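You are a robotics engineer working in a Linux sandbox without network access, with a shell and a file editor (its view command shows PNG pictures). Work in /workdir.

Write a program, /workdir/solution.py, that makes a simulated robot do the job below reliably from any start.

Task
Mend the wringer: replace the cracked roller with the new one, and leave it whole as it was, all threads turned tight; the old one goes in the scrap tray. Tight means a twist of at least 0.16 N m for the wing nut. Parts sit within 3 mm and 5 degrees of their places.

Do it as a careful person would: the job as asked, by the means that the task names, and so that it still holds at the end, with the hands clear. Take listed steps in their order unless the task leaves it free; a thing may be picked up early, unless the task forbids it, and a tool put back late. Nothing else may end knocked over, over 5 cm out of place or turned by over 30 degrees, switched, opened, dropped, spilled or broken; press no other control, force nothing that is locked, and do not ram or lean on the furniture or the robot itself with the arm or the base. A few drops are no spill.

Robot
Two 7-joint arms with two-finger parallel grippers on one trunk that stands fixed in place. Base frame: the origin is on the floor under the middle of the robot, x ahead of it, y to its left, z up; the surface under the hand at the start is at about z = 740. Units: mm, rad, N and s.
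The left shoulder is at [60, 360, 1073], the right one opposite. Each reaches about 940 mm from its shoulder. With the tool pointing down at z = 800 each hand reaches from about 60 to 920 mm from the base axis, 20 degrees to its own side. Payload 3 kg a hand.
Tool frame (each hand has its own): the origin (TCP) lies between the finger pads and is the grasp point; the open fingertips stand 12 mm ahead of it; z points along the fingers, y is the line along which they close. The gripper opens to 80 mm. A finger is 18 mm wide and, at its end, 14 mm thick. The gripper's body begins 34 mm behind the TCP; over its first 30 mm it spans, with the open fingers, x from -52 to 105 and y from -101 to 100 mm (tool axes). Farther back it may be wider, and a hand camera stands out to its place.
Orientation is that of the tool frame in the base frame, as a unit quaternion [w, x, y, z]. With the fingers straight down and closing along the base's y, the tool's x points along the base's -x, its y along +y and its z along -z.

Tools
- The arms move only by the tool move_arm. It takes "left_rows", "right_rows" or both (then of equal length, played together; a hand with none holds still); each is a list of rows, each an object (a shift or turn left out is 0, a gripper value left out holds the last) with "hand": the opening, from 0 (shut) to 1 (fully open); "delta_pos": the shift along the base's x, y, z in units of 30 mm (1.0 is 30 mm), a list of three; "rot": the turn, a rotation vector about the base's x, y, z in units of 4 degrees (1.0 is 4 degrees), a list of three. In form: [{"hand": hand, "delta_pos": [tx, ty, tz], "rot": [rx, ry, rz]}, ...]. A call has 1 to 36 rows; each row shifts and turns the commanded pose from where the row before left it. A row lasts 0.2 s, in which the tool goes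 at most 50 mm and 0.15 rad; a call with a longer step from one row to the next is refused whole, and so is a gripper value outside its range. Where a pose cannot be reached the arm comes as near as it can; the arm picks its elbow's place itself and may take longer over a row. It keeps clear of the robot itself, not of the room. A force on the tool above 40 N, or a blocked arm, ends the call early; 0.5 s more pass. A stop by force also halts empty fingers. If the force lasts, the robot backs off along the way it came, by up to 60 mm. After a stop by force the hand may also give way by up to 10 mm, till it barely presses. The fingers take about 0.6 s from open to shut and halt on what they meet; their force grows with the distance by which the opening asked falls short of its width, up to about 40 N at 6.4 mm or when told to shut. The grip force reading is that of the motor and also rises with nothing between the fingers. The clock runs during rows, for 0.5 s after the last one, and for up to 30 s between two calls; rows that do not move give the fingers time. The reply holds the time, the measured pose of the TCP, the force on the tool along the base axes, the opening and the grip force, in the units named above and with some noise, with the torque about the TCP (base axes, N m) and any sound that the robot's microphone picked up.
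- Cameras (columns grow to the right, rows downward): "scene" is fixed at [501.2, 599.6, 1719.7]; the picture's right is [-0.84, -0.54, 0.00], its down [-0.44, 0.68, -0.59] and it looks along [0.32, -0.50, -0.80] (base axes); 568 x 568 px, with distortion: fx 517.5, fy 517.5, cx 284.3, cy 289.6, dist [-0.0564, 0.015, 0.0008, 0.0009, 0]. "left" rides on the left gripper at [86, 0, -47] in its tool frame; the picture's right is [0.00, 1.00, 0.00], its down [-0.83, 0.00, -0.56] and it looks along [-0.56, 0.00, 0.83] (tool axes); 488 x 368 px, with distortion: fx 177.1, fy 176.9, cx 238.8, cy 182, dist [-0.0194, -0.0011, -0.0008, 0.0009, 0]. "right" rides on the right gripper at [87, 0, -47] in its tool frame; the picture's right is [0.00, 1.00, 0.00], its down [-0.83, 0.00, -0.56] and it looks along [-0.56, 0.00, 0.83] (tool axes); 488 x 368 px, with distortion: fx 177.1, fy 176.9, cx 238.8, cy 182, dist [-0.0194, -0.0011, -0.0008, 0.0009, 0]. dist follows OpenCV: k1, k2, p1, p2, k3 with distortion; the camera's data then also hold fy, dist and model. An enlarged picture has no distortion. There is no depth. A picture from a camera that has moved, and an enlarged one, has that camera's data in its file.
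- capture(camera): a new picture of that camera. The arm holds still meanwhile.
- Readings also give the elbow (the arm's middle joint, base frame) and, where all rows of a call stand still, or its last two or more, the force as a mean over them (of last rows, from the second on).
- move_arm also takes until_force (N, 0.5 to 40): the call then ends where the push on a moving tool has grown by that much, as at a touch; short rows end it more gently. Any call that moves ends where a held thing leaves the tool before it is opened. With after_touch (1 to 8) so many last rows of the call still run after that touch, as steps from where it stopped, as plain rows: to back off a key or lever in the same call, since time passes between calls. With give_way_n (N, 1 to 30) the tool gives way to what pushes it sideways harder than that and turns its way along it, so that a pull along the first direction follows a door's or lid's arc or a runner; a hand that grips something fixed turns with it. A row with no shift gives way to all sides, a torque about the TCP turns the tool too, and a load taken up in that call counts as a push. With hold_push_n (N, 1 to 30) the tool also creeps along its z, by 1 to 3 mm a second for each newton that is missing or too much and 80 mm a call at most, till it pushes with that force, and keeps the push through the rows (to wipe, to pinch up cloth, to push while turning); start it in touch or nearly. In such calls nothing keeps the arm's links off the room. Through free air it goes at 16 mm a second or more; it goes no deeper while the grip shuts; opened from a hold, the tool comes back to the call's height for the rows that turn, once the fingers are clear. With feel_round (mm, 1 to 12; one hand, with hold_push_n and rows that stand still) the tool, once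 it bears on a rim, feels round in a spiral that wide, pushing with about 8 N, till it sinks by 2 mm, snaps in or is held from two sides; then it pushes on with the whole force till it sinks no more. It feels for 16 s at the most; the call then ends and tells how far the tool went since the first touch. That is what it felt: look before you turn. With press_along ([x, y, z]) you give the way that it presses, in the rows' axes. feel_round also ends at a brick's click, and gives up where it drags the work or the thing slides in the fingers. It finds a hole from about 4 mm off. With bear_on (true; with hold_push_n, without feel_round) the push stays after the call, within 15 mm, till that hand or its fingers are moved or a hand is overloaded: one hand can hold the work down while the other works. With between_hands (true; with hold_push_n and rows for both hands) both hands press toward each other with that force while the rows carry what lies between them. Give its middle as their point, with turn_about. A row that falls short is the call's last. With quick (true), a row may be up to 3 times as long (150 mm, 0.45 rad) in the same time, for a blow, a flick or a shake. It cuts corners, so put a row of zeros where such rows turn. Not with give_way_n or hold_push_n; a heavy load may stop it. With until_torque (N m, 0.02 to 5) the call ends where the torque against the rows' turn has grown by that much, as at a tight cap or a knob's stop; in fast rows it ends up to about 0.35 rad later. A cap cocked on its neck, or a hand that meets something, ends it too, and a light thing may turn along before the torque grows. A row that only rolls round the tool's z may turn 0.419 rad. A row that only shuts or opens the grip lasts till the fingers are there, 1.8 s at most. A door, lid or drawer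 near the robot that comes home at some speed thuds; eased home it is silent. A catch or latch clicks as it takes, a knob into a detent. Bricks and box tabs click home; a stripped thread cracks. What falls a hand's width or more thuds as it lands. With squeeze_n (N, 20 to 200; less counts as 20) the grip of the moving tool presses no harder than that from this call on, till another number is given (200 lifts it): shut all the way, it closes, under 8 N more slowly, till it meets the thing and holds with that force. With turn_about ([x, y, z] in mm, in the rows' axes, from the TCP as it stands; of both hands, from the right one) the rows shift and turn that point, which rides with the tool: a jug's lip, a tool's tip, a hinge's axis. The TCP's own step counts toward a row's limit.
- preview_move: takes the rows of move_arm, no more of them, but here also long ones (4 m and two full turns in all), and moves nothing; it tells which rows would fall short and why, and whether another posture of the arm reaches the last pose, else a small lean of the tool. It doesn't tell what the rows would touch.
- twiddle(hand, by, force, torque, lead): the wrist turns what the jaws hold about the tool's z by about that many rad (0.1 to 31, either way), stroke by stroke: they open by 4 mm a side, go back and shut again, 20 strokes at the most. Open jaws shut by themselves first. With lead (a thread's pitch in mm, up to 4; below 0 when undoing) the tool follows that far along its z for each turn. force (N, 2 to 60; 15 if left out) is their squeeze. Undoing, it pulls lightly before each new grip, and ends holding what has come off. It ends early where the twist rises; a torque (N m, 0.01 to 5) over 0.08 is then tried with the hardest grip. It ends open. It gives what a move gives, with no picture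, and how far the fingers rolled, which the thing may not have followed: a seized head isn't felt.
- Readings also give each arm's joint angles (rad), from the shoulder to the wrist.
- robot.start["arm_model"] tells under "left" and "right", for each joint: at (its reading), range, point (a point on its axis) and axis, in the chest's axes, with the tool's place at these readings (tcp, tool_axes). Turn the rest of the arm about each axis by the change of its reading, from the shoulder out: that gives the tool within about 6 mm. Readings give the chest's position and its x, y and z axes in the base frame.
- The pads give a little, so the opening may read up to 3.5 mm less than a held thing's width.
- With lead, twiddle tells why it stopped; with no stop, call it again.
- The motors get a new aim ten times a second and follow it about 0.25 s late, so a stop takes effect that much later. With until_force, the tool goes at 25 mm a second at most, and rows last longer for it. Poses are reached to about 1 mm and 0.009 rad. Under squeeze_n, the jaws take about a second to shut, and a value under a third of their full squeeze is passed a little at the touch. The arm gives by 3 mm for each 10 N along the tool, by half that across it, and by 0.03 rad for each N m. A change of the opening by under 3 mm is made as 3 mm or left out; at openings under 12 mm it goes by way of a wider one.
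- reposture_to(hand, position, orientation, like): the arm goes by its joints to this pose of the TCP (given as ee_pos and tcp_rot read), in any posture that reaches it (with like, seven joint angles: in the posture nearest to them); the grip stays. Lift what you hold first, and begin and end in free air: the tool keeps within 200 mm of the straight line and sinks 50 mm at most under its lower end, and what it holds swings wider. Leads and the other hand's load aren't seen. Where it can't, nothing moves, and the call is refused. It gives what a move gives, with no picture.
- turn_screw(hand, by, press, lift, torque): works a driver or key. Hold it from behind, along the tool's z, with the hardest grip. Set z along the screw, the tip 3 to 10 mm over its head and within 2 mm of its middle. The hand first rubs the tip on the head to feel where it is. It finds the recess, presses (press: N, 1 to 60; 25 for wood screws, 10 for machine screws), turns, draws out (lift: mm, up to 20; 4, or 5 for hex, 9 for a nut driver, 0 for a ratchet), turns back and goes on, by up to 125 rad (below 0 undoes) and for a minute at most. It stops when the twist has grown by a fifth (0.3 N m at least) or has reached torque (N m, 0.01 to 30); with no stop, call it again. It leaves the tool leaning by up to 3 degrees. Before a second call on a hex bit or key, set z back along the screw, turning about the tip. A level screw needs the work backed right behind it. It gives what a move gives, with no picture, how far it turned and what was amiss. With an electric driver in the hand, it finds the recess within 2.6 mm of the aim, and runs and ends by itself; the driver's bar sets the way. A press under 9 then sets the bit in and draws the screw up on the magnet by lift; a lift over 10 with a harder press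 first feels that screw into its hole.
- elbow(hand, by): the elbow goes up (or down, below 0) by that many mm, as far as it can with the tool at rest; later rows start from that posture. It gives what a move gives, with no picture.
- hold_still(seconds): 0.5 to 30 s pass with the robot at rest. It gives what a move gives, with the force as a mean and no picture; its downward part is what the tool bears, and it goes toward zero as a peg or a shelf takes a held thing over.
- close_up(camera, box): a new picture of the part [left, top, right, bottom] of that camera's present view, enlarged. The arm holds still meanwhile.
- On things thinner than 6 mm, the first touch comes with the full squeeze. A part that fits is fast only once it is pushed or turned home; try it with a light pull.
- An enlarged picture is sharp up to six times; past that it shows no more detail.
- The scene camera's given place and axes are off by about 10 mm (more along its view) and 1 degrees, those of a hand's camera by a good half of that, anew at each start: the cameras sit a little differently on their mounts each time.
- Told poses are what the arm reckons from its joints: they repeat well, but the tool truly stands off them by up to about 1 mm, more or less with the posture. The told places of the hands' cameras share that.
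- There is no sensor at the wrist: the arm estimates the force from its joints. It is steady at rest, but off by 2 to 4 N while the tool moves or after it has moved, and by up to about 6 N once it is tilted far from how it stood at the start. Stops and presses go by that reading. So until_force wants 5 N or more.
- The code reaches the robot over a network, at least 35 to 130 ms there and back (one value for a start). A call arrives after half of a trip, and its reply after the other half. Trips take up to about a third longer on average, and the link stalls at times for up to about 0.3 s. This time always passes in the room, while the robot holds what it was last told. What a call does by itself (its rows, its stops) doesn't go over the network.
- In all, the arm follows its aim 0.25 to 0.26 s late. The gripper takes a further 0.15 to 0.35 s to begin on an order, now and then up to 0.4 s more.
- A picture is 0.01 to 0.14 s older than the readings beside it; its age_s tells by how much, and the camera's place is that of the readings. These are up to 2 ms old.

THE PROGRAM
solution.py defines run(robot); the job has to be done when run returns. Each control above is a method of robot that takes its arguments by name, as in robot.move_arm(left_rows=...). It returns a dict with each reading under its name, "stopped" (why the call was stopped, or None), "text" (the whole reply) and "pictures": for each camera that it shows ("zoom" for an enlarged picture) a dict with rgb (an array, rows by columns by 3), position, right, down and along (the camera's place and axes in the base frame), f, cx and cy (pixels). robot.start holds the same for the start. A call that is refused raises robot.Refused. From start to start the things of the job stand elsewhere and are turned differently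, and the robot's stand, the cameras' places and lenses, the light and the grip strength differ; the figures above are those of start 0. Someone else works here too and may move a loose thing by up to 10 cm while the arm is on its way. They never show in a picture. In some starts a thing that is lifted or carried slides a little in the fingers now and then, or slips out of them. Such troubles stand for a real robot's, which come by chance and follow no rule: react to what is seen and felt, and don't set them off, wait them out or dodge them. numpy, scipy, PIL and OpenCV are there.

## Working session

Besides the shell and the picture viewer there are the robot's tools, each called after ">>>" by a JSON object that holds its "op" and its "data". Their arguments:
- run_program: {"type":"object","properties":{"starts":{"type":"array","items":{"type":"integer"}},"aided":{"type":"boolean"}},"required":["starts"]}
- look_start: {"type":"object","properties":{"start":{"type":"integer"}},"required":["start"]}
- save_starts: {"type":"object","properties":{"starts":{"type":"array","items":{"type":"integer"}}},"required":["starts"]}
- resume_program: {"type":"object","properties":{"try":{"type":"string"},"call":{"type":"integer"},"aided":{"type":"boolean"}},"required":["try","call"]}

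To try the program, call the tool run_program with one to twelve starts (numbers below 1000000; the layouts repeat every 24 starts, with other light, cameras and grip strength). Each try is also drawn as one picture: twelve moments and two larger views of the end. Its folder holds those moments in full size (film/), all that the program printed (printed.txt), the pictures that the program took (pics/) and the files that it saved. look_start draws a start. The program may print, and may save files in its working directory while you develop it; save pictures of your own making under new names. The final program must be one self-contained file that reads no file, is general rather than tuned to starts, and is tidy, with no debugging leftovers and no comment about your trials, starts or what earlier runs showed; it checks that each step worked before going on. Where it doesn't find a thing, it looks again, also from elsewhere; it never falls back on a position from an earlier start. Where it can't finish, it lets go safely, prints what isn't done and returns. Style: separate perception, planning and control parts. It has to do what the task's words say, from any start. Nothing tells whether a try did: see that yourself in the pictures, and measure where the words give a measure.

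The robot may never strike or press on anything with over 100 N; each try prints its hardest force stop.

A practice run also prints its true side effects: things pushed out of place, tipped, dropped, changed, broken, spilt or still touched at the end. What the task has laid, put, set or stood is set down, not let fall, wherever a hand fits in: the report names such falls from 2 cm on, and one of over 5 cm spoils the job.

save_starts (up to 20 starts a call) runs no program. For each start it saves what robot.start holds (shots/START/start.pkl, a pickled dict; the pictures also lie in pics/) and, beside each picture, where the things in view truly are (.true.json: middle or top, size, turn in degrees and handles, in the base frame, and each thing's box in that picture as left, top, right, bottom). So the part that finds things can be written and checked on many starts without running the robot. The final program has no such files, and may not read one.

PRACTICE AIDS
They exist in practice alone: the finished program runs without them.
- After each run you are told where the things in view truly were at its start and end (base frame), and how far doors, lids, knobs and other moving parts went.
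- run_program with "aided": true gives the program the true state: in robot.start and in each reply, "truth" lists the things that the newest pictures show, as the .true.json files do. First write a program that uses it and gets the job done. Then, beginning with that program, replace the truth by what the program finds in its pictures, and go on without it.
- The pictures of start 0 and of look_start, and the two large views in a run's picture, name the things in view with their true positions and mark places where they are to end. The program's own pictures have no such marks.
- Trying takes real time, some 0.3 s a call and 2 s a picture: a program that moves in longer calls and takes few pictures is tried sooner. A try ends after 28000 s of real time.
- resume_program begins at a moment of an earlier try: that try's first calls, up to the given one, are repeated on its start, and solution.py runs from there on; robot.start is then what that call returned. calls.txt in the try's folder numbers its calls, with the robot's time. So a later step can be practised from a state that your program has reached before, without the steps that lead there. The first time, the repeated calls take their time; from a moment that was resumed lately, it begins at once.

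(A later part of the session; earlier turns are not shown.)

```bash
cd /workdir && sed -n 1,380p src/6_job.py
```

```text
# ======================================================================================
# The job
# ======================================================================================

ATTEMPTS = 10
TIGHT_TORQUE = 0.5
NUT_OPENING = 54
NUDGES = (0, 0), (1.1, 0), (-1.1, 0), (2.2, 0), (-2.2, 0), (0, 1), (0, -1)     # along the wringer and across it

# How far a pose may be off: in mm along a part, across it and upward, and in degrees about these
SPOTTED = (7, 7, 2), (1, 2, 5)
SIGHTED = (4, 4, 4), (4, 3, 3)
KNOWN = (3, 3, 0.5), (0.4, 0.4, 2)
KNOWN_BUT_LEVEL = (3, 3, 2), (1, 1.5, 2)
SEATED = (1, 1, 0.3), (0.3, 0.2, 0.4)


class Job:
    def __init__(self, tools):
        self.robot, self.world = Robot(tools), World()
        team = []
        team += [Planner(arm.reach, self.world, team) for arm in self.robot.arms]
        self.planners = dict(zip(self.robot.arms, team))
        self.studs = {}
        self.misses = self.nudges = None

    def steps(self):
        world = self.world
        return [("find the wringer", self.survey, None),
                *((f"take off the {part.name}", self.take_off, part) for part in world.built_in[:4]),
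                ("put the cracked roller in the scrap tray", self.scrap, world.old_roller),
                *((f"fit the {part.name}", self.fit, part) for part in (world.new_roller, world.yoke, world.bar)),
                *((f"screw on the {nut.name}", self.screw_on, nut) for nut in world.nuts),
                *((f"tighten the {nut.name}", self.tighten, nut) for nut in (*world.nuts, world.nuts[0])),
                ("check the work", self.check, None)]

    def run(self):
        steps = self.steps()
        for index, (name, step, part) in enumerate(steps):
            try:
                self.persist(name, step, part)
            except Failure as failure:
                self.let_go()
                print(f"Stopped: {failure}. Not done: {'; '.join(name for name, *_ in steps[index:])}.")
                return
        print("The wringer is mended.")

    def persist(self, name, step, part):
        self.misses, self.nudges = [], itertools.cycle(NUDGES)
        for _ in range(ATTEMPTS):
            try:
                return step(part) if part else step()
            except Setback as setback:
                print(f"Setback ({name}): {setback}.")
                for arm in self.robot.arms:
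                    self.back_off(arm)
        raise Failure(f"could not {name}")

    def back_off(self, arm):
        for _ in range(2):
            try:
                if not arm.load and arm.gap < 50:
                    arm.open(NUT_OPENING)
                if arm.pose[2, 3] < self.world.table_height + 230:
                    arm.move(arm.reach.eased(raised(arm.aim, 30) if arm.load else backed(arm.aim, 45)), step=15)
                return
            except Setback as setback:
                print(f"Setback (backing off): {setback}.")

    def let_go(self):
        """Sets down what the hands hold and withdraws them, with a second try for each."""
        for arm in 2 * sorted(self.robot.arms, key=lambda arm: arm.load is not None):
            try:
                if arm.load:
                    self.park(arm)
                self.send_home(arm)
            except (Setback, Failure) as trouble:
                print(f"The {arm.name} hand could not withdraw: {trouble}.")

    # Moving about

    def nearest_arm(self, place):
        return min(self.robot.arms, key=lambda arm: np.linalg.norm(place - arm.reach.shoulder))

    def surroundings(self, arm):
        """What moves with a hand, and what it has to keep clear of."""
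        movers = [(arm.hand().shape, IDENTITY)] + ([(arm.load.shape, arm.grip)] if arm.load else [])
        return movers, [*self.world.things(arm.load), self.robot.other(arm).hand()]

    def way_to(self, arm, target):
        planner, trip = self.planners[arm], (arm.aim, target, *self.surroundings(arm))
        return (arm.load and planner.carrying_route(*trip, arm.load)) or planner.route(*trip)

    def travel(self, arm, target):
        stops = self.way_to(arm, target)
        if stops is None:
            raise Setback(f"no clear way for the {arm.name} hand")
        arm.move(*stops, step=25 if arm.load else 42)

    def send_home(self, arm):
        if separation(arm.pose, arm.reach.home) > 10:
            self.travel(arm, arm.reach.home)

    def scout(self, place):
        """The arm that is to look at a place; the other makes way unless it holds something."""
        arm = self.nearest_arm(place)
        if not self.robot.other(arm).load:
            self.send_home(self.robot.other(arm))
        return arm

    def view_from(self, arm, target, wish, points=None):
        """Brings the camera to look at a point; None if it cannot get there."""
        barred = []
        for _ in range(6):
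            tool = self.planners[arm].viewpoint(arm.camera, target, wish, *self.surroundings(arm), barred)
            if tool is None:
                break
            stops = self.way_to(arm, tool)
            if stops and arm.can_follow(stops):
                arm.move(*stops, step=25 if arm.load else 42)
                return arm.look(points)
            barred.append(tool)
        return None

    # Finding things

    def survey(self):
        world, wringer = self.world, Thing(self.world.whole_wringer(), None)
        wide = self.first_look(wringer)
        world.set_wringer(wringer.pose)
        found = []
        for arm in self.robot.arms:
            self.calibrate_camera(arm, wringer)
            found.append(wringer.pose)
            self.send_home(arm)
            wide.append(arm.look())
        world.set_wringer(blend(*found, 0.5))
        world.table = TableTop(wide, world.frame)
        for part in (world.new_roller, world.tray, world.rack):
            fits = [self.fit_spotted(view, part, place_of(view.pose) + 150 * X, 380) for view in wide]
            pose, quality = max(fits, key=lambda fit: fit[1])
            if quality > GOOD_SUPPORT + 0.1:
                part.pose = pose
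        for part in (world.new_roller, world.tray):
            if part.pose is None:
                self.search(part)
        world.square_rack()
        world.kept_free = self.planners[self.nearest_arm(place_of(world.new_roller.pose))].regrasp_places()

    def first_look(self, wringer):
        """Looks from high up till the wringer is found; gives the pictures."""
        views = []
        for x, y, tilt in ((610, 280, 8), (560, 200, 0), (640, 380, 12)):
            for arm in self.robot.arms:
                arm.move(shift(x, arm.reach.side * y, 1130) @ turn(Y, tilt) @ DOWN)
                views.append(arm.look())
            guesses = spot_wringer(views) + spot_wringer([*views, self.robot.scene()])
            fits = [best_fit([view], wringer.shape, guesses, freedom((12, 15, 8), (0.5, 0.5, 2.5)))
                    for view in views[-2:]]
            pose, quality = max(fits, key=lambda fit: fit[1])
            if quality > GOOD_SUPPORT + 0.05:
                wringer.pose = shift(*pose[:2, 3], TABLE_HEIGHT) @ turn(Z, heading(pose))
                return views
        raise Failure("the wringer is nowhere in sight")

    def calibrate_camera(self, arm, wringer):
        side, views = arm.reach.side, []
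        self.send_home(self.robot.other(arm))
        for azimuth, dip, along in ((50, 56, 115), (0, 34, -20), (-20, 62, 115), (-90, 38, 115),
                                    (-130, 66, 20), (-175, 56, 115)):
            target = transform(wringer.pose, (side * along, 0, 130))
            near = wringer.points()[np.linalg.norm(wringer.points() - target, axis=1) < 170]
            views.append(self.view_from(arm, target, (side * azimuth, dip, 220), near))
        if calibrate([view for view in views if view], wringer, arm.lens.mount) < 0.7:
            raise Setback(f"the {arm.name} camera does not agree with itself")

    def fit_spotted(self, view, part, centre, radius):
        scenery = self.world.things(part)
        places = spot(view, part.kind, centre, radius, self.world.table_height, scenery)
        guesses = [place @ part.shape.resting(0) for place in places if self.world.table.margin(place_of(place)) > -80]
        return best_fit([view], part.outline, guesses, freedom(*SPOTTED), scenery)

    def match(self, views, part, guesses, doubt):
        """The best fit of a part from some guesses, and its support."""
        leeway = level_freedom(guesses[0], *doubt)
        if part.kind is NUT:
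            leeway[5] = 10
        return best_fit(views, part.outline, guesses, leeway, self.world.things(part))

    def refit(self, views, part, guesses, doubt):
        """Takes a part's pose from views, if its outline is there; tells whether it was."""
        pose, quality = self.match(views, part, guesses, doubt)
        if quality > GOOD_SUPPORT:
            part.pose, part.lost = pose, False
        return quality > GOOD_SUPPORT

    def confirm(self, arm, part):
        """Looks whether a part is still about where it was, and refines its pose."""
        guesses, doubt = [part.pose], KNOWN
        if self.world.is_seated(part):
            doubt = SEATED
        elif part.kind.round:
            guesses, doubt = [part.pose, raised(part.pose, RACK.patch[2])], KNOWN_BUT_LEVEL
        part.lost = not self.refit([arm.look(part.points())], part, guesses, doubt)
        return not part.lost

    def search(self, part):
        """Looks for a part round its last place, and then all over the table."""
        world = self.world
        places = [place_of(world.frame.pose) + (-40, y, 0) for y in (330, -330, 0)]
        if part.pose is not None:
            places = 2 * [np.r_[part.pose[:2, 3], world.table_height]] + places
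        for place, azimuth in zip(2 * places, itertools.cycle((0, -80))):
            arm = self.scout(place)
            view = self.view_from(arm, place, (arm.reach.side * azimuth, 64, 330))
            fits = self.sightings(arm, view, part, place) if view else []
            if any(self.verify(arm, part, *fit) for fit in fits[:2]):
                return
        raise Failure(f"the {part.name} is nowhere in sight")

    def sightings(self, arm, view, part, place):
        """The poses that a part may have in a view, each with an enlarged picture, the likeliest first."""
        world, kind = self.world, part.kind
        headings = range(0, 360, 30) if kind is NUT else (0, 180)
        places = [where for floor in world.floors(part)
                  for where in spot(view, kind, place, 260, floor, world.things(part), count=4)
                  if floor == world.table_height or world.bar.distance(place_of(where)) < 8]
        candidates = [[[where @ turn(Z, angle) @ kind.shape.resting(roll) for angle in headings if roll or angle < 180]
                       for roll in kind.rests] for where in places]
        if part.seat is not None and part.pose is not None and separation(world.seat_of(part), part.pose) < 200:
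            candidates.append([[pose] for pose in world.perches(part)])
        fits = []
        for attitudes in candidates:
            close = arm.look(Thing(part.shape, attitudes[-1][0]).points())
            pose, quality = max((self.match([close], part, guesses, SPOTTED) for guesses in attitudes),
                                key=lambda fit: fit[1])
            fits.append((quality, pose, close))
        return [(pose, close) for quality, pose, close in sorted(fits, key=lambda fit: -fit[0])
                if quality > GOOD_SUPPORT and world.can_rest(part, pose, 20)]

    def verify(self, arm, part, pose, first):
        """Looks at a sighting from another side too; tells whether the part is there."""
        world = self.world
        azimuth = tool_yaw(arm.pose) + arm.reach.side * (70 if arm.reach.twist(arm.pose) < 0 else -70)
        second = self.view_from(arm, place_of(pose), (azimuth, 58, 160 + part.shape.radius),
                                Thing(part.shape, pose).points())
        pose, quality = self.match([first, second] if second else [first], part, [pose], SIGHTED)
        if quality < (GOOD_SUPPORT if part.kind is NUT else SURE_SUPPORT) or not world.can_rest(part, pose, 9):
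            return False
        part.pose, part.lost = pose, False
        if world.is_seated(part) and part.kind is not NUT:
            part.pose = world.seat_of(part)
        elif -6 < part.bottom() - world.table_height < 2:
            part.pose = world.settled(part)
        return True

    def revisit(self, *parts):
        """Looks from above whether parts still lie where they did, and searches for those that do not."""
        place = place_of(parts[0].pose)
        view = self.view_from(self.scout(place), place, (0, 64, 260), parts[0].points())
        for part in parts:
            if not (view and self.refit([view], part, [part.pose], KNOWN)):
                self.search(part)

    # Picking and placing

    def holder(self, part):
        return next((arm for arm in self.robot.arms if arm.load is part), None)

    def tidy_up(self):
        """Sets down what the hands hold, and finds what is lost."""
        for arm in self.robot.arms:
            if arm.load:
                self.park(arm)
        for part in self.world.parts:
            if part.lost:
                self.search(part)

    def make_room(self, part):
        """Moves a neighbour away from a part that no hand can get at."""
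        for other in self.world.neighbours(part):
            if any(planner.grasp(other, False)[0] < np.inf for planner in self.planners.values()):
                return self.park(self.pick(other, to_deliver=False), [(part, 105)])
        part.lost = True
        raise Setback(f"no hand can take the {part.name} as it lies")

    def approach(self, part, to_deliver):
        """Brings the better hand over a part, and looks; gives the arm and its hold."""
        for _ in range(4):
            self.tidy_up()
            plans = {arm: self.planners[arm].grasp(part, to_deliver, self.misses) for arm in self.robot.arms}
            arm = min(plans, key=lambda arm: plans[arm][0] + 0.05 * abs(part.pose[1, 3] - arm.reach.shoulder[1]))
            cost, hold, pose = plans[arm]
            if cost == np.inf:
                self.make_room(part)
                continue
            self.send_home(self.robot.other(arm))
            arm.open(hold.opening)
            self.travel(arm, backed(pose @ hold.pose, LOOK_BACK))
            part.pose = pose
            if self.confirm(arm, part) and separation(part.pose, pose) < 6:
                if hold.low:
                    part.pose = shift(*part.pose[:2, 3] - pose[:2, 3]) @ pose
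                return arm, hold
        raise Setback(f"the {part.name} does not stay where it is seen")

    def close_on(self, arm, part, tool, width, low=False):
        """Brings the open hand round a part, and grips it. Fingers that go low feel for the face beneath."""
        play = arm.hand().shape.bottom(tool) - (part.bottom() if low else self.world.table_height)
        try:
            arm.move(backed(tool, 32), step=15)
            if arm.feel(raised(tool, -play - 3.5) if play < 2 else tool):
                if arm.pose[2, 3] > tool[2, 3] + 3:
                    raise Setback(f"the fingers met something beside the {part.name}")
                arm.move(shift(*tool[:2, 3] - arm.aim[:2, 3], -0.3 if low else 0.8) @ arm.aim)
            if not arm.close(width, gently=low):
                raise Setback(f"the fingers missed the {part.name}")
        except Setback:
            part.lost = True
            self.misses.append(tool)
            raise

    @staticmethod
    def bear_on(arm, part, tool):
        """Presses the shut fingers on the top of a part."""
        arm.move(backed(tool, 20), step=15)
        if not arm.feel(raised(tool, -14)):
            part.lost = True
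            raise Setback(f"the fingers missed the {part.name}")
        arm.play([raised(arm.aim, -2.5)])

    def slide_clear(self, arm, part, hold):
        """Slides a part along the table, to where it can be gripped well."""
        planner, tool = self.planners[arm], part.pose @ hold.pose
        way = planner.slide(part, tool, hold.opening, planner.clear_slides(part))[1]
        if way is None:
            return
        if hold.width:
            self.close_on(arm, part, tool, hold.width)
            arm.play([raised(arm.aim, 1)])
        else:
            self.bear_on(arm, part, tool)
        start, part.lost = place_of(arm.pose), True
        arm.feel(shift(*way) @ arm.aim, 12 if hold.width else 22)
        part.pose = shift(*(place_of(arm.pose) - start)[:2]) @ part.pose
        self.release(arm)
        self.confirm(arm, part)

    def pick(self, part, to_deliver):
        """Takes a part and lifts it clear; gives the arm that holds it."""
        for _ in range(4):
            arm, hold = self.approach(part, to_deliver)
            if hold.lifts:
                break
            self.slide_clear(arm, part, hold)
        else:
            raise Setback(f"the {part.name} does not come clear")
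        self.close_on(arm, part, part.pose @ hold.pose, hold.width, hold.low)
        arm.take(part, hold)
        arm.grip[1, 3] = inverse(hold.pose)[1, 3]
        height = 25 if self.world.is_aside(part) else part.kind.entry + 18
        if arm.feel(raised(arm.aim, height), 25):
            arm.open(hold.opening)
            part.lost = True
            raise Setback(f"the {part.name} is stuck")
        self.inspect_grip(arm)
        return arm

    def inspect_grip(self, arm):
        """Measures how the load lies in the fingers; tells whether it could be made out."""
        part = arm.load
        view = arm.look(part.points(), at_load=True)
        tool = view.told @ inverse(arm.told_camera)
        part.pose = tool @ arm.grip
        if part.kind is NUT:
            guesses = [part.pose @ turn(Z, angle) for angle in (0, 25, -25)]
            leeway = freedom((1.5, 1, 2), (2, 4, 10))
        else:
```

```bash
cd /workdir && sed -n 380,710p src/6_job.py
```

```text
        else:
            guesses = [tool @ turn(Y, angle) @ arm.grip for angle in (0, 6, -6, 14, -14)]
            leeway = freedom((0.1, 0.5, 2), (0.5, 3, 0.5))
        pose, quality = best_fit([view], part.outline, guesses, leeway, self.world.things(part))
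        if quality < GOOD_SUPPORT:
            return False
        if part.kind is not NUT:
            pose = pose @ shift((inverse(pose) @ tool)[0, 3] - inverse(arm.grip)[0, 3])
        change = to_twist(inverse(part.pose) @ pose)
        if part.kind is NUT or abs(change[2]) > 2 or abs(change[4]) > 2:
            part.pose, arm.grip = pose, inverse(tool) @ pose
        return True

    def hover(self, arm, goal, height):
        """Carries the load to a height above a goal; tells whether it is seen to lie well in the fingers."""
        self.travel(arm, raised(goal, height) @ inverse(arm.grip))
        seen = self.inspect_grip(arm)
        if not arm.reach.can_leave(goal @ inverse(arm.grip)):
            raise Setback(f"the {arm.load.name} has turned too far in the fingers")
        arm.move(raised(goal, height) @ inverse(arm.grip), step=15)
        return seen

    def lower(self, arm, goal, force=7.0):
        """Lowers the load till it bears on something; gives its height above the goal."""
        if not arm.feel(raised(goal, -10) @ inverse(arm.grip), force):
            return -np.inf
        return arm.load.pose[2, 3] - goal[2, 3]

    @staticmethod
    def release(arm):
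        """Lets go and withdraws. A part that was turned over is left slowly and sideways, lest it tip back."""
        turned_over = arm.load and arm.hold.overturns
        arm.open(round(arm.gap + 12))
        if turned_over:
            across, _, along = arm.aim[:3, :3].T
            arm.move(shift(*-15 * unit(along + 0.8 * across[2] * across)) @ arm.aim, step=3)
        arm.move(backed(arm.aim, 25), backed(arm.aim, LOOK_BACK), step=20)

    def put_back(self, arm):
        part = arm.load
        self.hover(arm, arm.source, part.kind.entry + 18)
        self.lower(arm, arm.source)
        self.release(arm)
        self.confirm(arm, part)

    def park(self, arm, avoid=()):
        """Sets the load down on the table, upright if the hand allows it."""
        part, planner, opening = arm.load, self.planners[arm], round(arm.gap + 12)
        goal = planner.parking(part, arm.grip, opening, avoid)[1]
        if goal is None:
            self.put_back(arm)
            raise Setback(f"no room on the table for the {part.name}")
        self.hover(arm, goal, 30)
        if self.lower(arm, goal) > 8:
            elsewhere = planner.parking(part, arm.grip, opening, [*avoid, (Thing(part.shape, goal), 0)])[1]
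            if elsewhere is not None:
                goal = elsewhere
                arm.rise(30)
                self.hover(arm, goal, 30)
                self.lower(arm, goal)
        if arm.hold.low:
            arm.rise(0.8)
        self.release(arm)
        place = shift(*part.pose[:2, 3], self.world.table_height) @ turn(Z, heading(goal))
        part.pose = place @ part.shape.resting(landing(part.kind, goal)[0])
        if (slant(goal) > 5 and not part.kind.round) or not self.confirm(arm, part):
            part.lost = True
            self.search(part)

    def fetch(self, part):
        """Gets a part into a hand that can take it where it is to go; gives that arm and the goal."""
        for _ in range(8):
            arm = self.holder(part) or self.pick(part, to_deliver=True)
            goal = self.planners[arm].arrival(part, arm.grip)[1] if arm.hold.delivers else None
            if goal is not None:
                return arm, goal
            self.park(arm)
        raise Failure(f"no grip on the {part.name} will do")

    def give_up_grip(self, arm, reason):
        self.park(arm)
        raise Setback(reason)

    # The steps

    def take_off(self, part):
        if part.lost:
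            self.search(part)
        if self.holder(part):
            self.park(self.holder(part))
        elif part.kind is NUT and self.world.on_stud(part):
            self.park(self.unscrew(part))
        elif not self.world.is_aside(part):
            self.park(self.pick(part, to_deliver=False))

    def bring_over_tray(self, roller):
        """Holds the cracked roller over the tray; gives the arm, and the goal in the tray's frame."""
        arm, goal = self.fetch(roller)
        self.send_home(self.robot.other(arm))
        self.hover(arm, goal, 36)
        return arm, inverse(self.world.tray.pose) @ goal

    def scrap(self, roller):
        world, tray = self.world, self.world.tray
        if roller.lost:
            self.search(roller)
        if tray.lost or not self.holder(roller):
            self.revisit(tray)
        if world.in_tray(roller) and not self.holder(roller):
            return
        arm, goal = self.bring_over_tray(roller)
        if not self.confirm(arm, tray):
            self.revisit(tray)
            arm, goal = self.bring_over_tray(roller)
        arm.move(raised(tray.pose @ goal, 32) @ inverse(arm.grip), step=15)
        if self.lower(arm, tray.pose @ goal) > 14:
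            tray.lost = True
            raise Setback("the cracked roller came down on the tray's rim")
        self.release(arm)
        for part in (roller, tray):
            if not self.confirm(arm, part):
                self.search(part)
        if not world.in_tray(roller):
            raise Setback("the cracked roller is not in the tray")

    def sight(self, watcher, part, wishes, leeway):
        """Measures from one end of the wringer how a part stands to it; tells whether both were seen."""
        frame, side, views = self.world.frame, watcher.reach.side, []
        target = transform(frame.pose, (side * 112, 0, 160))
        near = transform(frame.pose, [(side * x, y, z) for x in (30, 160) for y in (-40, 40) for z in (80, 215)])
        for azimuth, dip in wishes:
            view = self.view_from(watcher, target, (heading(frame.pose) - 90 + side * azimuth, dip, 210), near)
            if view:
                view.mount = Mount(view.mount.pose)
                views.append(view)
        if not views:
            return False
        others = self.world.things(part, frame)
        align(views, [frame], {view.mount: freedom(1.5, 0.2) for view in views}, 2, [part, *others])
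        pose, quality = best_fit(views, part.outline, [part.pose], leeway, [frame, *others])
        if min(quality, support(views, [frame], [part, *others])) < GOOD_SUPPORT:
            return False
        part.pose = pose
        return True

    def fit(self, part):
        if part.lost:
            self.search(part)
        if not self.holder(part) and self.world.is_seated(part):
            return
        arm, goal = self.fetch(part)
        watcher, wishes = self.robot.other(arm), ((-85, 40), (-25, 36))
        self.hover(arm, goal, part.kind.entry + 18)
        if not self.sight(watcher, part, wishes, freedom((3, 0.8, 1.5), (0.3, 1, 0.25))):
            self.send_home(watcher)
            self.give_up_grip(arm, f"the {part.name} cannot be made out over the wringer")
        arm.grip = inverse(arm.pose) @ part.pose
        self.insert(arm, goal)
        part.lost = not self.sight(watcher, part, wishes[::-1], freedom(2, (0.5, 1, 0.5)))
        if part.lost or not self.world.is_seated(part):
            raise Setback(f"the {part.name} does not sit in its place")

    def insert(self, arm, goal):
        """Lowers the load into its seat; where it catches on a rim, tries again a little to the side."""
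        part, entry, grip = arm.load, arm.load.kind.entry, arm.grip
        for x, y in itertools.islice(self.nudges, len(NUDGES)):
            aim = shift(*self.world.frame.pose[:3, :3] @ (x, y, 0)) @ goal
            arm.move(raised(aim, entry + 4) @ inverse(grip), step=15)
            height = self.lower(arm, aim)
            if 2.5 < height < 0.3 * entry:
                height = self.lower(arm, aim, 10)
            if height < 2.5:
                return self.release(arm)
            arm.rise(entry + 6 - height)
            if height < entry - 4 and not (self.inspect_grip(arm) and np.allclose(arm.grip, grip)):
                raise Setback(f"the {part.name} caught by one end and turned in the fingers")
        raise Setback(f"the {part.name} does not go in")

    # Wing nuts

    def nut_arm(self, nut):
        return next(arm for arm in self.robot.arms if self.planners[arm].serves(nut))

    def nut_height(self, nut):
        return nut.pose[2, 3] - self.world.seat_of(nut)[2, 3]

    def nut_grasp(self, nut, twist):
        """The upright tool pose with this twist on a nut's stud, its fingertips just over the bar."""
        place = shift(*nut.pose[:2, 3], self.world.seat_of(nut)[2, 3] + 3.5)
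        return self.nut_arm(nut).reach.twisted(place @ DOWN, twist)

    def take_hold(self, nut, way):
        """Measures a nut on its stud from two sides and grips it for turning one way (1 undoes).

        Gives the angle of the first stroke.
        """
        arm = self.nut_arm(nut)
        sense = way * arm.reach.side
        self.send_home(self.robot.other(arm))
        arm.open(NUT_OPENING)
        self.travel(arm, raised(self.nut_grasp(nut, 90 * sense), 55))
        views = [arm.look(nut.points())]
        arm.roll(-180 * way)
        views.append(arm.look(nut.points()))
        guesses = [nut.pose @ turn(Z, angle) for angle in range(0, 180, 30)]
        if not self.refit(views, nut, guesses, ((1, 1, 2), (0.3, 0.3, 10))):
            nut.lost = True
            raise Setback(f"the {nut.name} is not seen on its stud")
        self.studs.setdefault(nut, place_of(nut.pose))
        stroke = 50 + (way * (tool_yaw(self.nut_grasp(nut, 90 * sense)) - heading(nut.pose)) - 50) % 180
        self.close_on(arm, nut, self.nut_grasp(nut, (90 - stroke) * sense), NUT.width)
        return stroke

    def stroke(self, nut, angle, step=23.0, **until):
        """Turns the gripped nut along its thread; tells whether the torque in `until` ended that."""
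        arm = self.nut_arm(nut)
        start = arm.reach.twist(arm.pose)
        stopped = arm.roll(angle, THREAD_PITCH, step, **until)
        turned = arm.reach.side * (arm.reach.twist(arm.pose) - start)
        nut.pose = nut.pose @ turn(Z, turned) @ shift(z=THREAD_PITCH * turned / 360)
        return stopped

    def regrip(self, nut, way):
        """Opens, goes back half a turn and grips again."""
        arm = self.nut_arm(nut)
        arm.open(NUT_OPENING)
        arm.roll(-180 * way)
        arm.play([self.nut_grasp(nut, -90 * way * arm.reach.side)])
        if not arm.close(NUT.width):
            nut.lost = True
            raise Setback(f"the fingers missed the {nut.name}")

    def lifts_off(self, nut):
        """Tugs at a gripped nut that may be past the end of its thread; if it comes, the hand carries it."""
        arm = self.nut_arm(nut)
        hold = Hold(0, inverse(nut.pose) @ arm.pose, NUT.width, delivers=True)
        if self.nut_height(nut) < NUT.entry - 1.5 or arm.is_anchored():
            return False
        nut.pose = arm.pose @ inverse(hold.pose)
        arm.take(nut, hold)
        arm.rise(25)
        self.inspect_grip(arm)
        return True

    def unscrew(self, nut):
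        """Undoes a nut till it comes off; gives the arm that holds it."""
        angle = self.take_hold(nut, 1)
        if not self.lifts_off(nut):
            self.stroke(nut, angle)
            while not self.lifts_off(nut):
                if self.nut_height(nut) > NUT.entry + 3:
                    raise Setback(f"the {nut.name} does not come off")
                self.regrip(nut, 1)
                self.stroke(nut, 180)
        return self.nut_arm(nut)

    def start_thread(self, nut):
        """Sets a nut on the tip of its stud and turns it till the thread has caught."""
        arm, _ = self.fetch(nut)
        stud = shift(*self.studs[nut][:2], self.world.seat_of(nut)[2, 3])
        goal = stud @ turn(Z, heading(arm.reach.twisted(stud @ DOWN, 135 * arm.reach.side) @ arm.grip))
        if not self.hover(arm, goal, NUT.entry + 18):
            self.give_up_grip(arm, f"the {nut.name} does not lie well in the fingers")
        arm.move(raised(goal, NUT.entry + 5) @ inverse(arm.grip), step=10)
        touched = arm.feel(raised(goal, NUT.entry - 7) @ inverse(arm.grip), 6, step=0.8)
        if not touched or self.nut_height(nut) > NUT.entry + 2.5:
            raise Setback(f"the {nut.name} is not on the tip of its stud")
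        touch = raised(goal, self.nut_height(nut) - 0.6)
        arm.play([touch @ turn(Z, angle) @ shift(z=THREAD_PITCH * angle / 360) @ inverse(arm.grip)
                  for angle in np.linspace(0, -270, 35)])
        if not arm.is_anchored():
            raise Setback(f"the thread of the {nut.name} did not catch")
        nut.pose = shift(*stud[:2, 3], nut.pose[2, 3]) @ turn(Z, heading(nut.pose))
        arm.open(NUT_OPENING)
        arm.rise(40)

    def screw_on(self, nut):
        """Runs a nut down its stud, almost to the bar."""
        if nut.lost:
            self.search(nut)
        if self.holder(nut) or not self.world.on_stud(nut):
            self.start_thread(nut)
        arm, angle = self.nut_arm(nut), self.take_hold(nut, -1)
        while not self.stroke(nut, -angle, until_torque=TIGHT_TORQUE) and self.nut_height(nut) > 2.6:
            self.regrip(nut, -1)
            angle = 180
        anchored = arm.is_anchored()
        arm.open(NUT_OPENING)
        arm.rise(40)
        if not anchored:
            nut.lost = True
            raise Setback(f"the {nut.name} is not on its thread")

    def tighten(self, nut):
        """Turns a nut till it resists, and then on by small steps till the twist is there at rest."""
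        arm, angle = self.nut_arm(nut), self.take_hold(nut, -1)
        slack = arm.twist_felt()
        while not self.stroke(nut, -angle, 5, until_torque=TIGHT_TORQUE) and self.nut_height(nut) > -3:
            self.regrip(nut, -1)
            angle = 180
        for _ in range(20):
            twist = arm.twist_felt() - slack
            if twist > TIGHT_TORQUE:
                break
            self.stroke(nut, -2)
        arm.open(NUT_OPENING)
        arm.rise(55)
        if self.nut_height(nut) > 1.8 or twist <= TIGHT_TORQUE:
            raise Setback(f"the {nut.name} is not tight yet")

    def check(self):
        """Takes a last look at the tray and withdraws."""
        roller = self.world.old_roller
        if not (roller.lost or self.holder(roller)):
            self.revisit(self.world.tray, roller)
        if roller.lost or self.holder(roller) or not self.world.in_tray(roller):
            self.scrap(roller)
        for arm in self.robot.arms:
            self.send_home(arm)


def run(robot):
    Job(robot).run()
```

```bash
cd /workdir && cat src/2_parts.py src/5_control.py; cat /tmp/p139.py; cat t2.py
```

```text
# ======================================================================================
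# The things of the job
# ======================================================================================

TABLE_HEIGHT = 740.0
BOTH = (1, -1)
LYING = turn(Y, 90)
STUD_X, STUD_TOP, POST_TOP, ROLLER_SEAT = 134.0, 182.0, 140.0, 104.0
THREAD_PITCH = 1.25

FRAME = Shape(
    [box((-160, 160), (-45, 45), (0, 16)), cylinder(22, (-100, 100), shift(z=60) @ LYING)]
    + [solid for end in BOTH for solid in (
        box((end * 124, end * 144), (-28, 28), (16.3, POST_TOP)),
        box((end * 102, end * 124), (-28, 28), (16.3, 96)),
        cylinder(4, (POST_TOP, STUD_TOP - 0.7), shift(end * STUD_X)))]
    + [solid for end in BOTH for side in BOTH for solid in (
        box((end * 106, end * 124), (side * 15.5, side * 28), (96, POST_TOP)),
        box((end * 102, end * 106), (side * 9, side * 28), (96, POST_TOP)))])
CRANK = Shape([box((-175, -145), (-9, 9), (12, 68)), box((-240, -170), (-14, 14), (6, 38))])


@dataclass(frozen=True, eq=False)
class Kind:
    """What is known of a sort of part."""

    shape: Shape
    tint: tuple                 # weights of log red, green and blue by which it stands out from the table
    patch: tuple                # length, width and height of the area that shows this tint from above
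    rests: tuple = (0,)         # the rolls about its x axis at which it can lie on the table
    rights_at: float = 8.0      # the greatest roll from which it safely rocks back upright
    width: float = 0.0          # between the fingers
    grip_heights: tuple = ()    # of the grasp point above its origin, the best first
    grip_span: int = 0          # how far from its middle it can be gripped
    lift_span: int = 0          # how far from its middle it can be lifted
    entry: float = 0.0          # how far above its seat it is clear of the wringer
    round: bool = False
    rim: Shape = None           # the edges that show in pictures, if not those of its shape


ROLLER_SHAPE = Shape([cylinder(22, (-100, 100), LYING), cylinder(8, (-122, 122), LYING)])
NEW_ROLLER, OLD_ROLLER = (
    Kind(ROLLER_SHAPE, tint, (200, 42, 22), width=44, grip_heights=(1, 4, 7), grip_span=84, lift_span=36,
         entry=58, round=True, rim=Shape([cylinder(22, (-98.7, 98.7), LYING), cylinder(8, (-121.3, 121.3), LYING)]))
    for tint in ((0, 0.2, 0.8), (0, 1.5, -1)))
YOKE = Kind(
    Shape([box((-107, 107), (-11, 11), (7, 23))]
          + [box((end * 107, end * 123), (-13, 13), (-23, 23)) for end in BOTH]),
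    (1.6, -0.9, -0.3), (246, 22, 35), rests=(0, 90, 180), rights_at=13, width=22, grip_heights=(14,),
    grip_span=96, lift_span=96, entry=28)
BAR = Kind(
    Shape([box((-152, 152), (-17, 17), (-8, 8))]
          + [cylinder(5, (8.25, 8.26), shift(end * STUD_X)) for end in BOTH]),
    (1, 0.5, -0.6), (304, 34, 16), width=34, grip_heights=(5, 7.5), grip_span=132, lift_span=132, entry=24)
NUT = Kind(
    Shape([cylinder(9, (-11, 0)), cylinder(4.6, (0.25, 0.26))]
          + [prism([(7, -8.5), (18.2, -2.9), (21.2, 9.4), (13.2, 11.3), (7, -0.5)], (-2, 2),
                   turn(Z, angle) @ turn(X, 90)) for angle in (0, 180)]),
    (-1.2, 2.6, -1), (20, 14, 11), rests=(0, 90, 122), rights_at=38, width=18, grip_heights=(1.8, 3.2, 4.6), entry=7)
TRAY = Kind(
    Shape([box((-133, 133), (side * 47.5, side * 49.5), (0, 24)) for side in BOTH]
          + [box((end * 142.5, end * 144.5), (-38, 38), (0, 24)) for end in BOTH]),
    (-1, 0, 1), (286, 96, 18), rim=Shape([prism(rounded_rectangle(290, 100, 14), (23, 24))]))
BOARD = box((-75.5, 75.5), (-75.5, 75.5), (0, 8))
RACK = Kind(
    Shape([BOARD] + [box((end * 60, end * 76), (-75, 75), (8.3, 18.5)) for end in BOTH]),
    (1, 0.5, -0.6), (148, 148, 8), rim=Shape([BOARD]))


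class Part(Thing):
    """A loose thing. Its seat is its pose in the wringer's frame when that is whole."""

    def __init__(self, name, kind, seat=None):
        super().__init__(kind.shape, None)
        self.name, self.kind, self.seat = name, kind, seat
        self.outline = kind.rim or kind.shape
        self.lost = False


class World:
    """Everything that has been found so far."""

    def __init__(self):
        self.frame, self.crank = Thing(FRAME, None), Thing(CRANK, None)
        self.nuts = [Part(f"{name} wing nut", NUT, shift(end * STUD_X, 0, 186))
                     for name, end in (("left", 1), ("right", -1))]
        self.bar = Part("pressure bar", BAR, shift(z=166))
        self.yoke = Part("bearing yoke", YOKE, shift(z=135))
        self.old_roller = Part("cracked roller", OLD_ROLLER, shift(z=ROLLER_SEAT))
        self.new_roller = Part("new roller", NEW_ROLLER, shift(z=ROLLER_SEAT))
        self.tray = Part("scrap tray", TRAY)
        self.rack = Part("rack", RACK)
        self.built_in = [*self.nuts, self.bar, self.yoke, self.old_roller]
        self.parts = [*self.built_in, self.new_roller]
        self.table = None
        self.kept_free = []

    @property
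    def table_height(self):
        return TABLE_HEIGHT if self.frame.pose is None else self.frame.pose[2, 3]

    def things(self, *without):
        every = [self.frame, self.crank, *self.parts, self.tray, self.rack]
        return [thing for thing in every if thing.pose is not None and thing not in without]

    def whole_wringer(self):
        """The shape of the wringer as it stands at first."""
        return Shape(FRAME.prisms + [transform(part.seat, solid)
                                     for part in self.built_in for solid in part.shape.prisms])

    def set_wringer(self, pose):
        self.frame.pose = self.crank.pose = pose
        for part in self.built_in:
            part.pose = self.seat_of(part)

    def square_rack(self):
        """Settles which way round the square rack stands: its rows of chocks run across the wringer."""
        if self.rack.pose is not None:
            angle = heading(self.frame.pose) + wrap(heading(self.rack.pose) - heading(self.frame.pose), 90)
            self.rack.pose = shift(*self.rack.pose[:2, 3], self.table_height) @ turn(Z, angle)

    def seat_of(self, part):
        return self.frame.pose @ part.seat

    def floors(self, part):
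        """The heights of the level faces that a part may have come to lie on."""
        over_bar = part.kind is NUT and self.is_seated(self.bar) and part.gap_to(self.bar) < 90
        return [self.table_height] + ([self.bar.pose[2, 3] + 8] if over_bar else [])

    def perches(self, part):
        """The poses of a part that has fallen onto its seat: in it, or caught on top by one end or both."""
        if part.kind is NUT:
            return [raised(pose, height) for pose in self.destinations(part) for height in (0, NUT.entry)]
        height = min(part.kind.entry, POST_TOP + 8 - ROLLER_SEAT)
        return [raised(self.seat_of(part), share * height) @ turn(Y, end * np.degrees(height / 246))
                for share, end in ((0, 0), (0.5, 1), (0.5, -1), (1, 0))]

    def destinations(self, part):
        """The poses that will do for a part at the end, the best first."""
        if part is self.old_roller:
            return [self.tray.pose @ shift(x, 0, 26) for x in (0, 10, -10)]
        return [self.seat_of(part) @ turn(Z, angle) for angle in ((0, 60, 120) if part.kind is NUT else (0,))]

    def is_seated(self, part):
        if part.seat is None:
            return False
        error = inverse(self.seat_of(part)) @ part.pose
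        askew = angle_between(np.abs(error[:3, 0]), X) > 2.5 or (slant(error) > 8 and not part.kind.round)
        return np.linalg.norm(place_of(error) * (0.5, 0.7, 1)) < 2.8 and not askew

    def can_rest(self, part, pose, doubt):
        """Whether a pose is over the table, and not in it, in the wringer or in another part."""
        middle = place_of(pose)
        sunk = max(self.table_height - part.shape.bottom(pose), -Thing(part.shape, pose).gap_to(self.frame))
        taken = any(other.distance(middle) < 0 for other in self.things(part, self.tray, self.rack))
        return sunk < doubt and not taken and self.table.margin(middle) > -80

    def settled(self, part):
        """The pose of a part that lies on the table, rid of small errors in its roll and its height."""
        roll = np.degrees(np.arctan2(*part.pose[2, 1:3]))
        error = min((wrap(side * rest - roll) for rest in part.kind.rests for side in BOTH), key=abs)
        pose = part.pose @ turn(X, error) if abs(error) < 7 else part.pose
        return raised(pose, self.table_height - part.shape.bottom(pose))

    def on_stud(self, nut):
        x, y, z = place_of(nut.pose) - place_of(self.seat_of(nut))
        return np.hypot(x, y) < 4 and -3 < z < NUT.entry + 3 and slant(nut.pose) < 10

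    def is_aside(self, part):
        """Whether a part lies clear of the wringer and of the tray."""
        low = part.bottom() < self.table_height + 12
        return low and min(part.gap_to(self.frame), part.gap_to(self.tray)) > 2 and not self.in_tray(part)

    def neighbours(self, part):
        """The parts that lie on the table close to one, the nearest first."""
        loose = [other for other in self.parts if other is not part and self.is_aside(other)]
        return sorted((other for other in loose if other.distance(part.points()).min() < 100), key=part.gap_to)

    def in_tray(self, part):
        return bool((np.abs(transform(inverse(self.tray.pose), part.points())) < (146, 51, 54)).all())


# ======================================================================================
# Control
# ======================================================================================

ROW_MM, ROW_DEGREES, MOST_ROWS, FULL_OPENING = 30.0, 4.0, 36, 80.0


class Robot:
    """The robot's tools, its newest readings and its two arms."""

    def __init__(self, tools):
        self.tools, self.readings = tools, dict(tools.start)
        self.left, self.right = Arm(self, "left"), Arm(self, "right")
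        self.arms = (self.left, self.right)

    def call(self, tool, **arguments):
        try:
            reply = getattr(self.tools, tool)(**arguments)
        except self.tools.Refused as refusal:
            raise Setback(f"{tool} was refused: {refusal}") from refusal
        self.readings.update(reply)
        return reply

    def other(self, arm):
        return self.right if arm is self.left else self.left

    def scene(self):
        return View(self.call("capture", camera="scene")["pictures"]["scene"], Mount())


class Arm:
    """One arm with its fingers, its camera and the part that it carries.

    `aim` is the pose that it is commanded to, `grip` the pose of its load in the tool, and `source`
    the pose that the load was taken from.
    """

    def __init__(self, robot, name):
        self.robot, self.name = robot, name
        start = robot.readings
        shoulder = start["chest position"] + start["arm_model"][name]["point"][0] @ np.array(start["chest axes"])
        self.reach = Reach(shoulder)
        picture = start["pictures"][name]
        self.lens = View(picture, Mount())
        self.told_camera = inverse(self.pose) @ self.lens.told
        self.aim = self.pose
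        self.load = self.hold = self.grip = self.source = None

    def reading(self, key):
        return np.array(self.robot.readings[f"{self.name}_{key}"], float)

    @property
    def pose(self):
        return make_pose(self.reading("ee_pos"), Rotation.from_quat(np.roll(self.reading("tcp_rot"), -1)).as_matrix())

    @property
    def gap(self):
        return float(self.reading("finger_gap"))

    @property
    def camera(self):
        """The camera's true pose in the tool."""
        return self.told_camera @ self.lens.mount.pose

    def hand(self):
        return Thing(hand_shape(round(self.gap)), self.pose)

    def look(self, points=None, at_load=False):
        """A picture from this hand, enlarged round the points if there are any."""
        pixels = []
        if points is not None:
            self.lens.told = self.pose @ self.told_camera
            pixels, inside = self.lens.project(points)
            pixels = pixels[inside]
        if len(pixels):
            half = np.maximum(0.55 * np.ptp(pixels, axis=0) + 8, self.lens.size / 11)
            middle = (pixels.min(0) + pixels.max(0)) / 2
            corners = np.clip([middle - half, middle + half], 0, self.lens.size)
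            picture = self.robot.call("close_up", camera=self.name, box=corners.astype(int).ravel().tolist())
        else:
            picture = self.robot.call("capture", camera=self.name)
        hands = [Thing(hand_front(round(self.gap) + 2), self.pose), self.robot.other(self).hand()]
        if self.load and not at_load:
            hands.append(Thing(self.load.shape, self.load.pose))
        return View(next(iter(picture["pictures"].values())), self.lens.mount, hands)

    def rows(self, poses):
        rows = [{"delta_pos": ((place_of(after) - place_of(before)) / ROW_MM).tolist(),
                 "rot": (to_twist(after @ inverse(before))[3:] / ROW_DEGREES).tolist()}
                for before, after in itertools.pairwise([self.aim, *poses])]
        return {f"{self.name}_rows": rows}

    def can_follow(self, stops):
        poses = self.reach.path([self.aim, *stops], 150, 30)
        stride = len(poses) // MOST_ROWS + 1
        preview = self.robot.call("preview_move", **self.rows(poses[(len(poses) - 1) % stride::stride]))
        return "would meet" not in preview["text"]

    def play(self, poses, **until):
        """Goes through poses, one in each row; tells whether the force or torque in `until` ended that."""
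        for first in range(0, len(poses), MOST_ROWS):
            part = poses[first:first + MOST_ROWS]
            stopped = self.robot.call("move_arm", **self.rows(part), **until)["stopped"]
            strayed = separation(self.pose, part[-1]) > 9
            self.aim = self.pose if stopped or strayed else part[-1]
            for arm in self.robot.arms:
                arm.follow_load()
            if stopped and until and "asked" in stopped:
                return True
            if stopped or strayed:
                raise Setback(stopped or f"the {self.name} hand fell short")
        return False

    def take(self, part, hold):
        """Notes that the shut fingers have a part."""
        self.load, self.hold, self.source = part, hold, part.pose
        self.grip = inverse(self.pose) @ part.pose

    def follow_load(self):
        part = self.load
        if part:
            part.pose = self.pose @ self.grip
            if self.gap < 2:
                self.load, part.lost = None, True
                raise Setback(f"the {part.name} slipped out of the fingers")

    def move(self, *stops, step=40.0):
        """Moves through free air, which also shows how far the arm stands off its aim."""
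        self.play([*self.reach.path([self.aim, *stops], step, min(step, 8)), stops[-1]])
        self.aim = blend(self.aim, self.pose, 0.4)

    def feel(self, target, force=7.0, step=2.0):
        """Moves slowly, and slower still near the end; tells whether a touch ended the move."""
        poses = self.reach.line(self.aim, target, step, 2)
        return self.play(poses[1:-11:2] + poses[-11:], until_force=force)

    def rise(self, height):
        self.move(raised(self.aim, height), step=20)

    def roll(self, angle, pitch=0.0, step=23.0, **until):
        """Turns the tool about its own axis, counter-clockwise from above, along a thread."""
        angles = np.linspace(0, angle, int(np.ceil(abs(angle) / step)) + 1)[1:]
        return self.play([backed(self.aim, pitch * each / 360) @ turn(Z, -each) for each in angles], **until)

    def set_fingers(self, opening, **limit):
        self.robot.call("move_arm", **{f"{self.name}_rows": [{"hand": opening / FULL_OPENING}]}, **limit)

    def open(self, opening):
        self.load = None
        if abs(self.gap - opening) > 3:
            self.set_fingers(opening)

    def close(self, width, gently=False):
        """Shuts the fingers; tells whether they met something of that width, or gently, anything at all."""
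        self.set_fingers(0, squeeze_n=20 if gently else 200)
        return (6 if gently else width - 4.5) < self.gap < width + 3

    def is_anchored(self):
        """Tugs gently at what the fingers hold; tells whether that kept the hand down."""
        aim, height = self.aim, self.pose[2, 3]
        self.play(2 * [raised(aim, 4)])
        if self.pose[2, 3] > height + 0.9:
            return False
        self.play([aim])
        return True

    def twist_felt(self):
        """The torque about the vertical, at rest."""
        self.robot.call("hold_still", seconds=0.5)
        return self.reading("ft_torque")[2]
exec(open('/workdir/dev.py').read())
def load(run,k):
    st=pickle.load(open(f'/workdir/runs/{run}/state{k}.pkl','rb')); w=World()
    for t,p in zip([w.frame,*w.built_in,w.new_roller,w.tray,w.rack,w.crank],st['poses']): t.pose=p
    w.table=object.__new__(TableTop); w.table.__dict__.update(st['table']); w.kept_free=st['kept']
    team=[]; team+=[Planner(Reach(np.array([60.,s*360,1073])),w,team) for s in(1,-1)]
    return w,team
if __name__=='__main__':
    w,team=load('048_start139',7)
    w.yoke.pose=shift(820,470,763.4)@turn(Z,-30)
    for p in team:
        t0=time.time()
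        r=sorted([(h.cost+p.arrival(w.yoke,inverse(h.pose))[0],h.cost,F(h.pose)) for h in grips_of(YOKE) if h.delivers])
        print(p.reach.side,p.serves(w.yoke),time.time()-t0,len(r)); print(*r[:5],sep='\n')
        print(p.grasp(w.yoke,True)[0])
# offline planning check on all layouts
exec(open('/workdir/dev.py').read())
class T0(TableTop):
    def __init__(s,c):
        s.grid=level_grid(c,900,740,6); g=s.grid-[c[0],c[1],0]
        s.to_edge=6*cv2.distanceTransform(np.uint8((g[...,0]>-210)&(g[...,0]<300)&(abs(g[...,1])<670)),cv2.DIST_L2,5); s.sides=(c[1]-670,c[1]+670)
def setup(s):
    L=layout(s); w=World(); c=L['pressure bar']['centre']; w.set_wringer(shift(c[0],c[1],740)@turn(Z,90)); w.table=T0(c)
    t=L['new roller']; w.new_roller.pose=shift(*t['centre'])@turn(Z,t['yaw']); t=L['scrap']; w.tray.pose=shift(*t['top'][:2],740)@turn(Z,t['yaw']); w.rack.pose=shift(c[0]+38,c[1]+318.5,740); w.square_rack()
    team=[]; team+=[Planner(Reach(np.array([60,sg*360.,1073])),w,team) for sg in (1,-1)]
    return w,dict(zip('lr',team)),c
def move(w,P,c,part,deliver):
    out=''
    for _ in range(4):
        pl={h:P[h].grasp(part,deliver) for h in P}; h=min(pl,key=lambda h:pl[h][0]+0.05*abs(part.pose[1,3]-P[h].reach.shoulder[1])); cost,hold,pose=pl[h]
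        if hold is None: return out+'NONE '
        g=inverse(hold.pose); out+=f"{h}{cost:.0f}"+(f"[o{g[0,3]:.0f} t{tool_tilt(pose@hold.pose):.0f}]" if hold.cost>0 or tool_tilt(pose@hold.pose)>1 else '')
        if not hold.lifts:
            way=P[h].slide(part,pose@hold.pose,hold.opening,P[h].clear_slides(part))[1]; part.pose=shift(*way)@part.pose; out+=f"~{way[:2].round()}"; continue
        goal=P[h].arrival(part,g)[1] if deliver and hold.delivers else None
        if goal is not None: part.pose=goal; return out+' '
        p=P[h].parking(part,g,hold.opening)[1]
        if p is None: return out+'NOPARK '
        out+=f"({p[0,3]-c[0]:.0f},{p[1,3]-c[1]:.0f},{heading(p):.0f}"+(f" res{slant(p):.0f} t{tool_tilt(p@hold.pose):.0f})" if slant(p)>1 and not part.kind.round else ')')
        rest=0 if part.kind.round or slant(p)<(40 if part.kind is NUT else 19) else 90
        part.pose=shift(*p[:2,3],740)@turn(Z,heading(p))@part.shape.resting(rest)
        if not deliver: return out+' '
    return out+'LOOP '
if sys.argv[0].endswith('t2.py'):
  for s in map(int,sys.argv[1:]) if sys.argv[1:] else range(24):
    t0=time.time(); w,P,c=setup(s); w.kept_free=P['l'].regrasp_places(); out=f'{s} K{np.round(w.kept_free[0][:2,3]-c[:2])} '
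    for part in w.built_in[:4]: out+=move(w,P,c,part,False)
    out+='| '
    for part in (w.old_roller,w.new_roller,w.yoke,w.bar,*w.nuts): out+=move(w,P,c,part,True)
    print(out,'%.0fs'%(time.time()-t0),flush=True)
```

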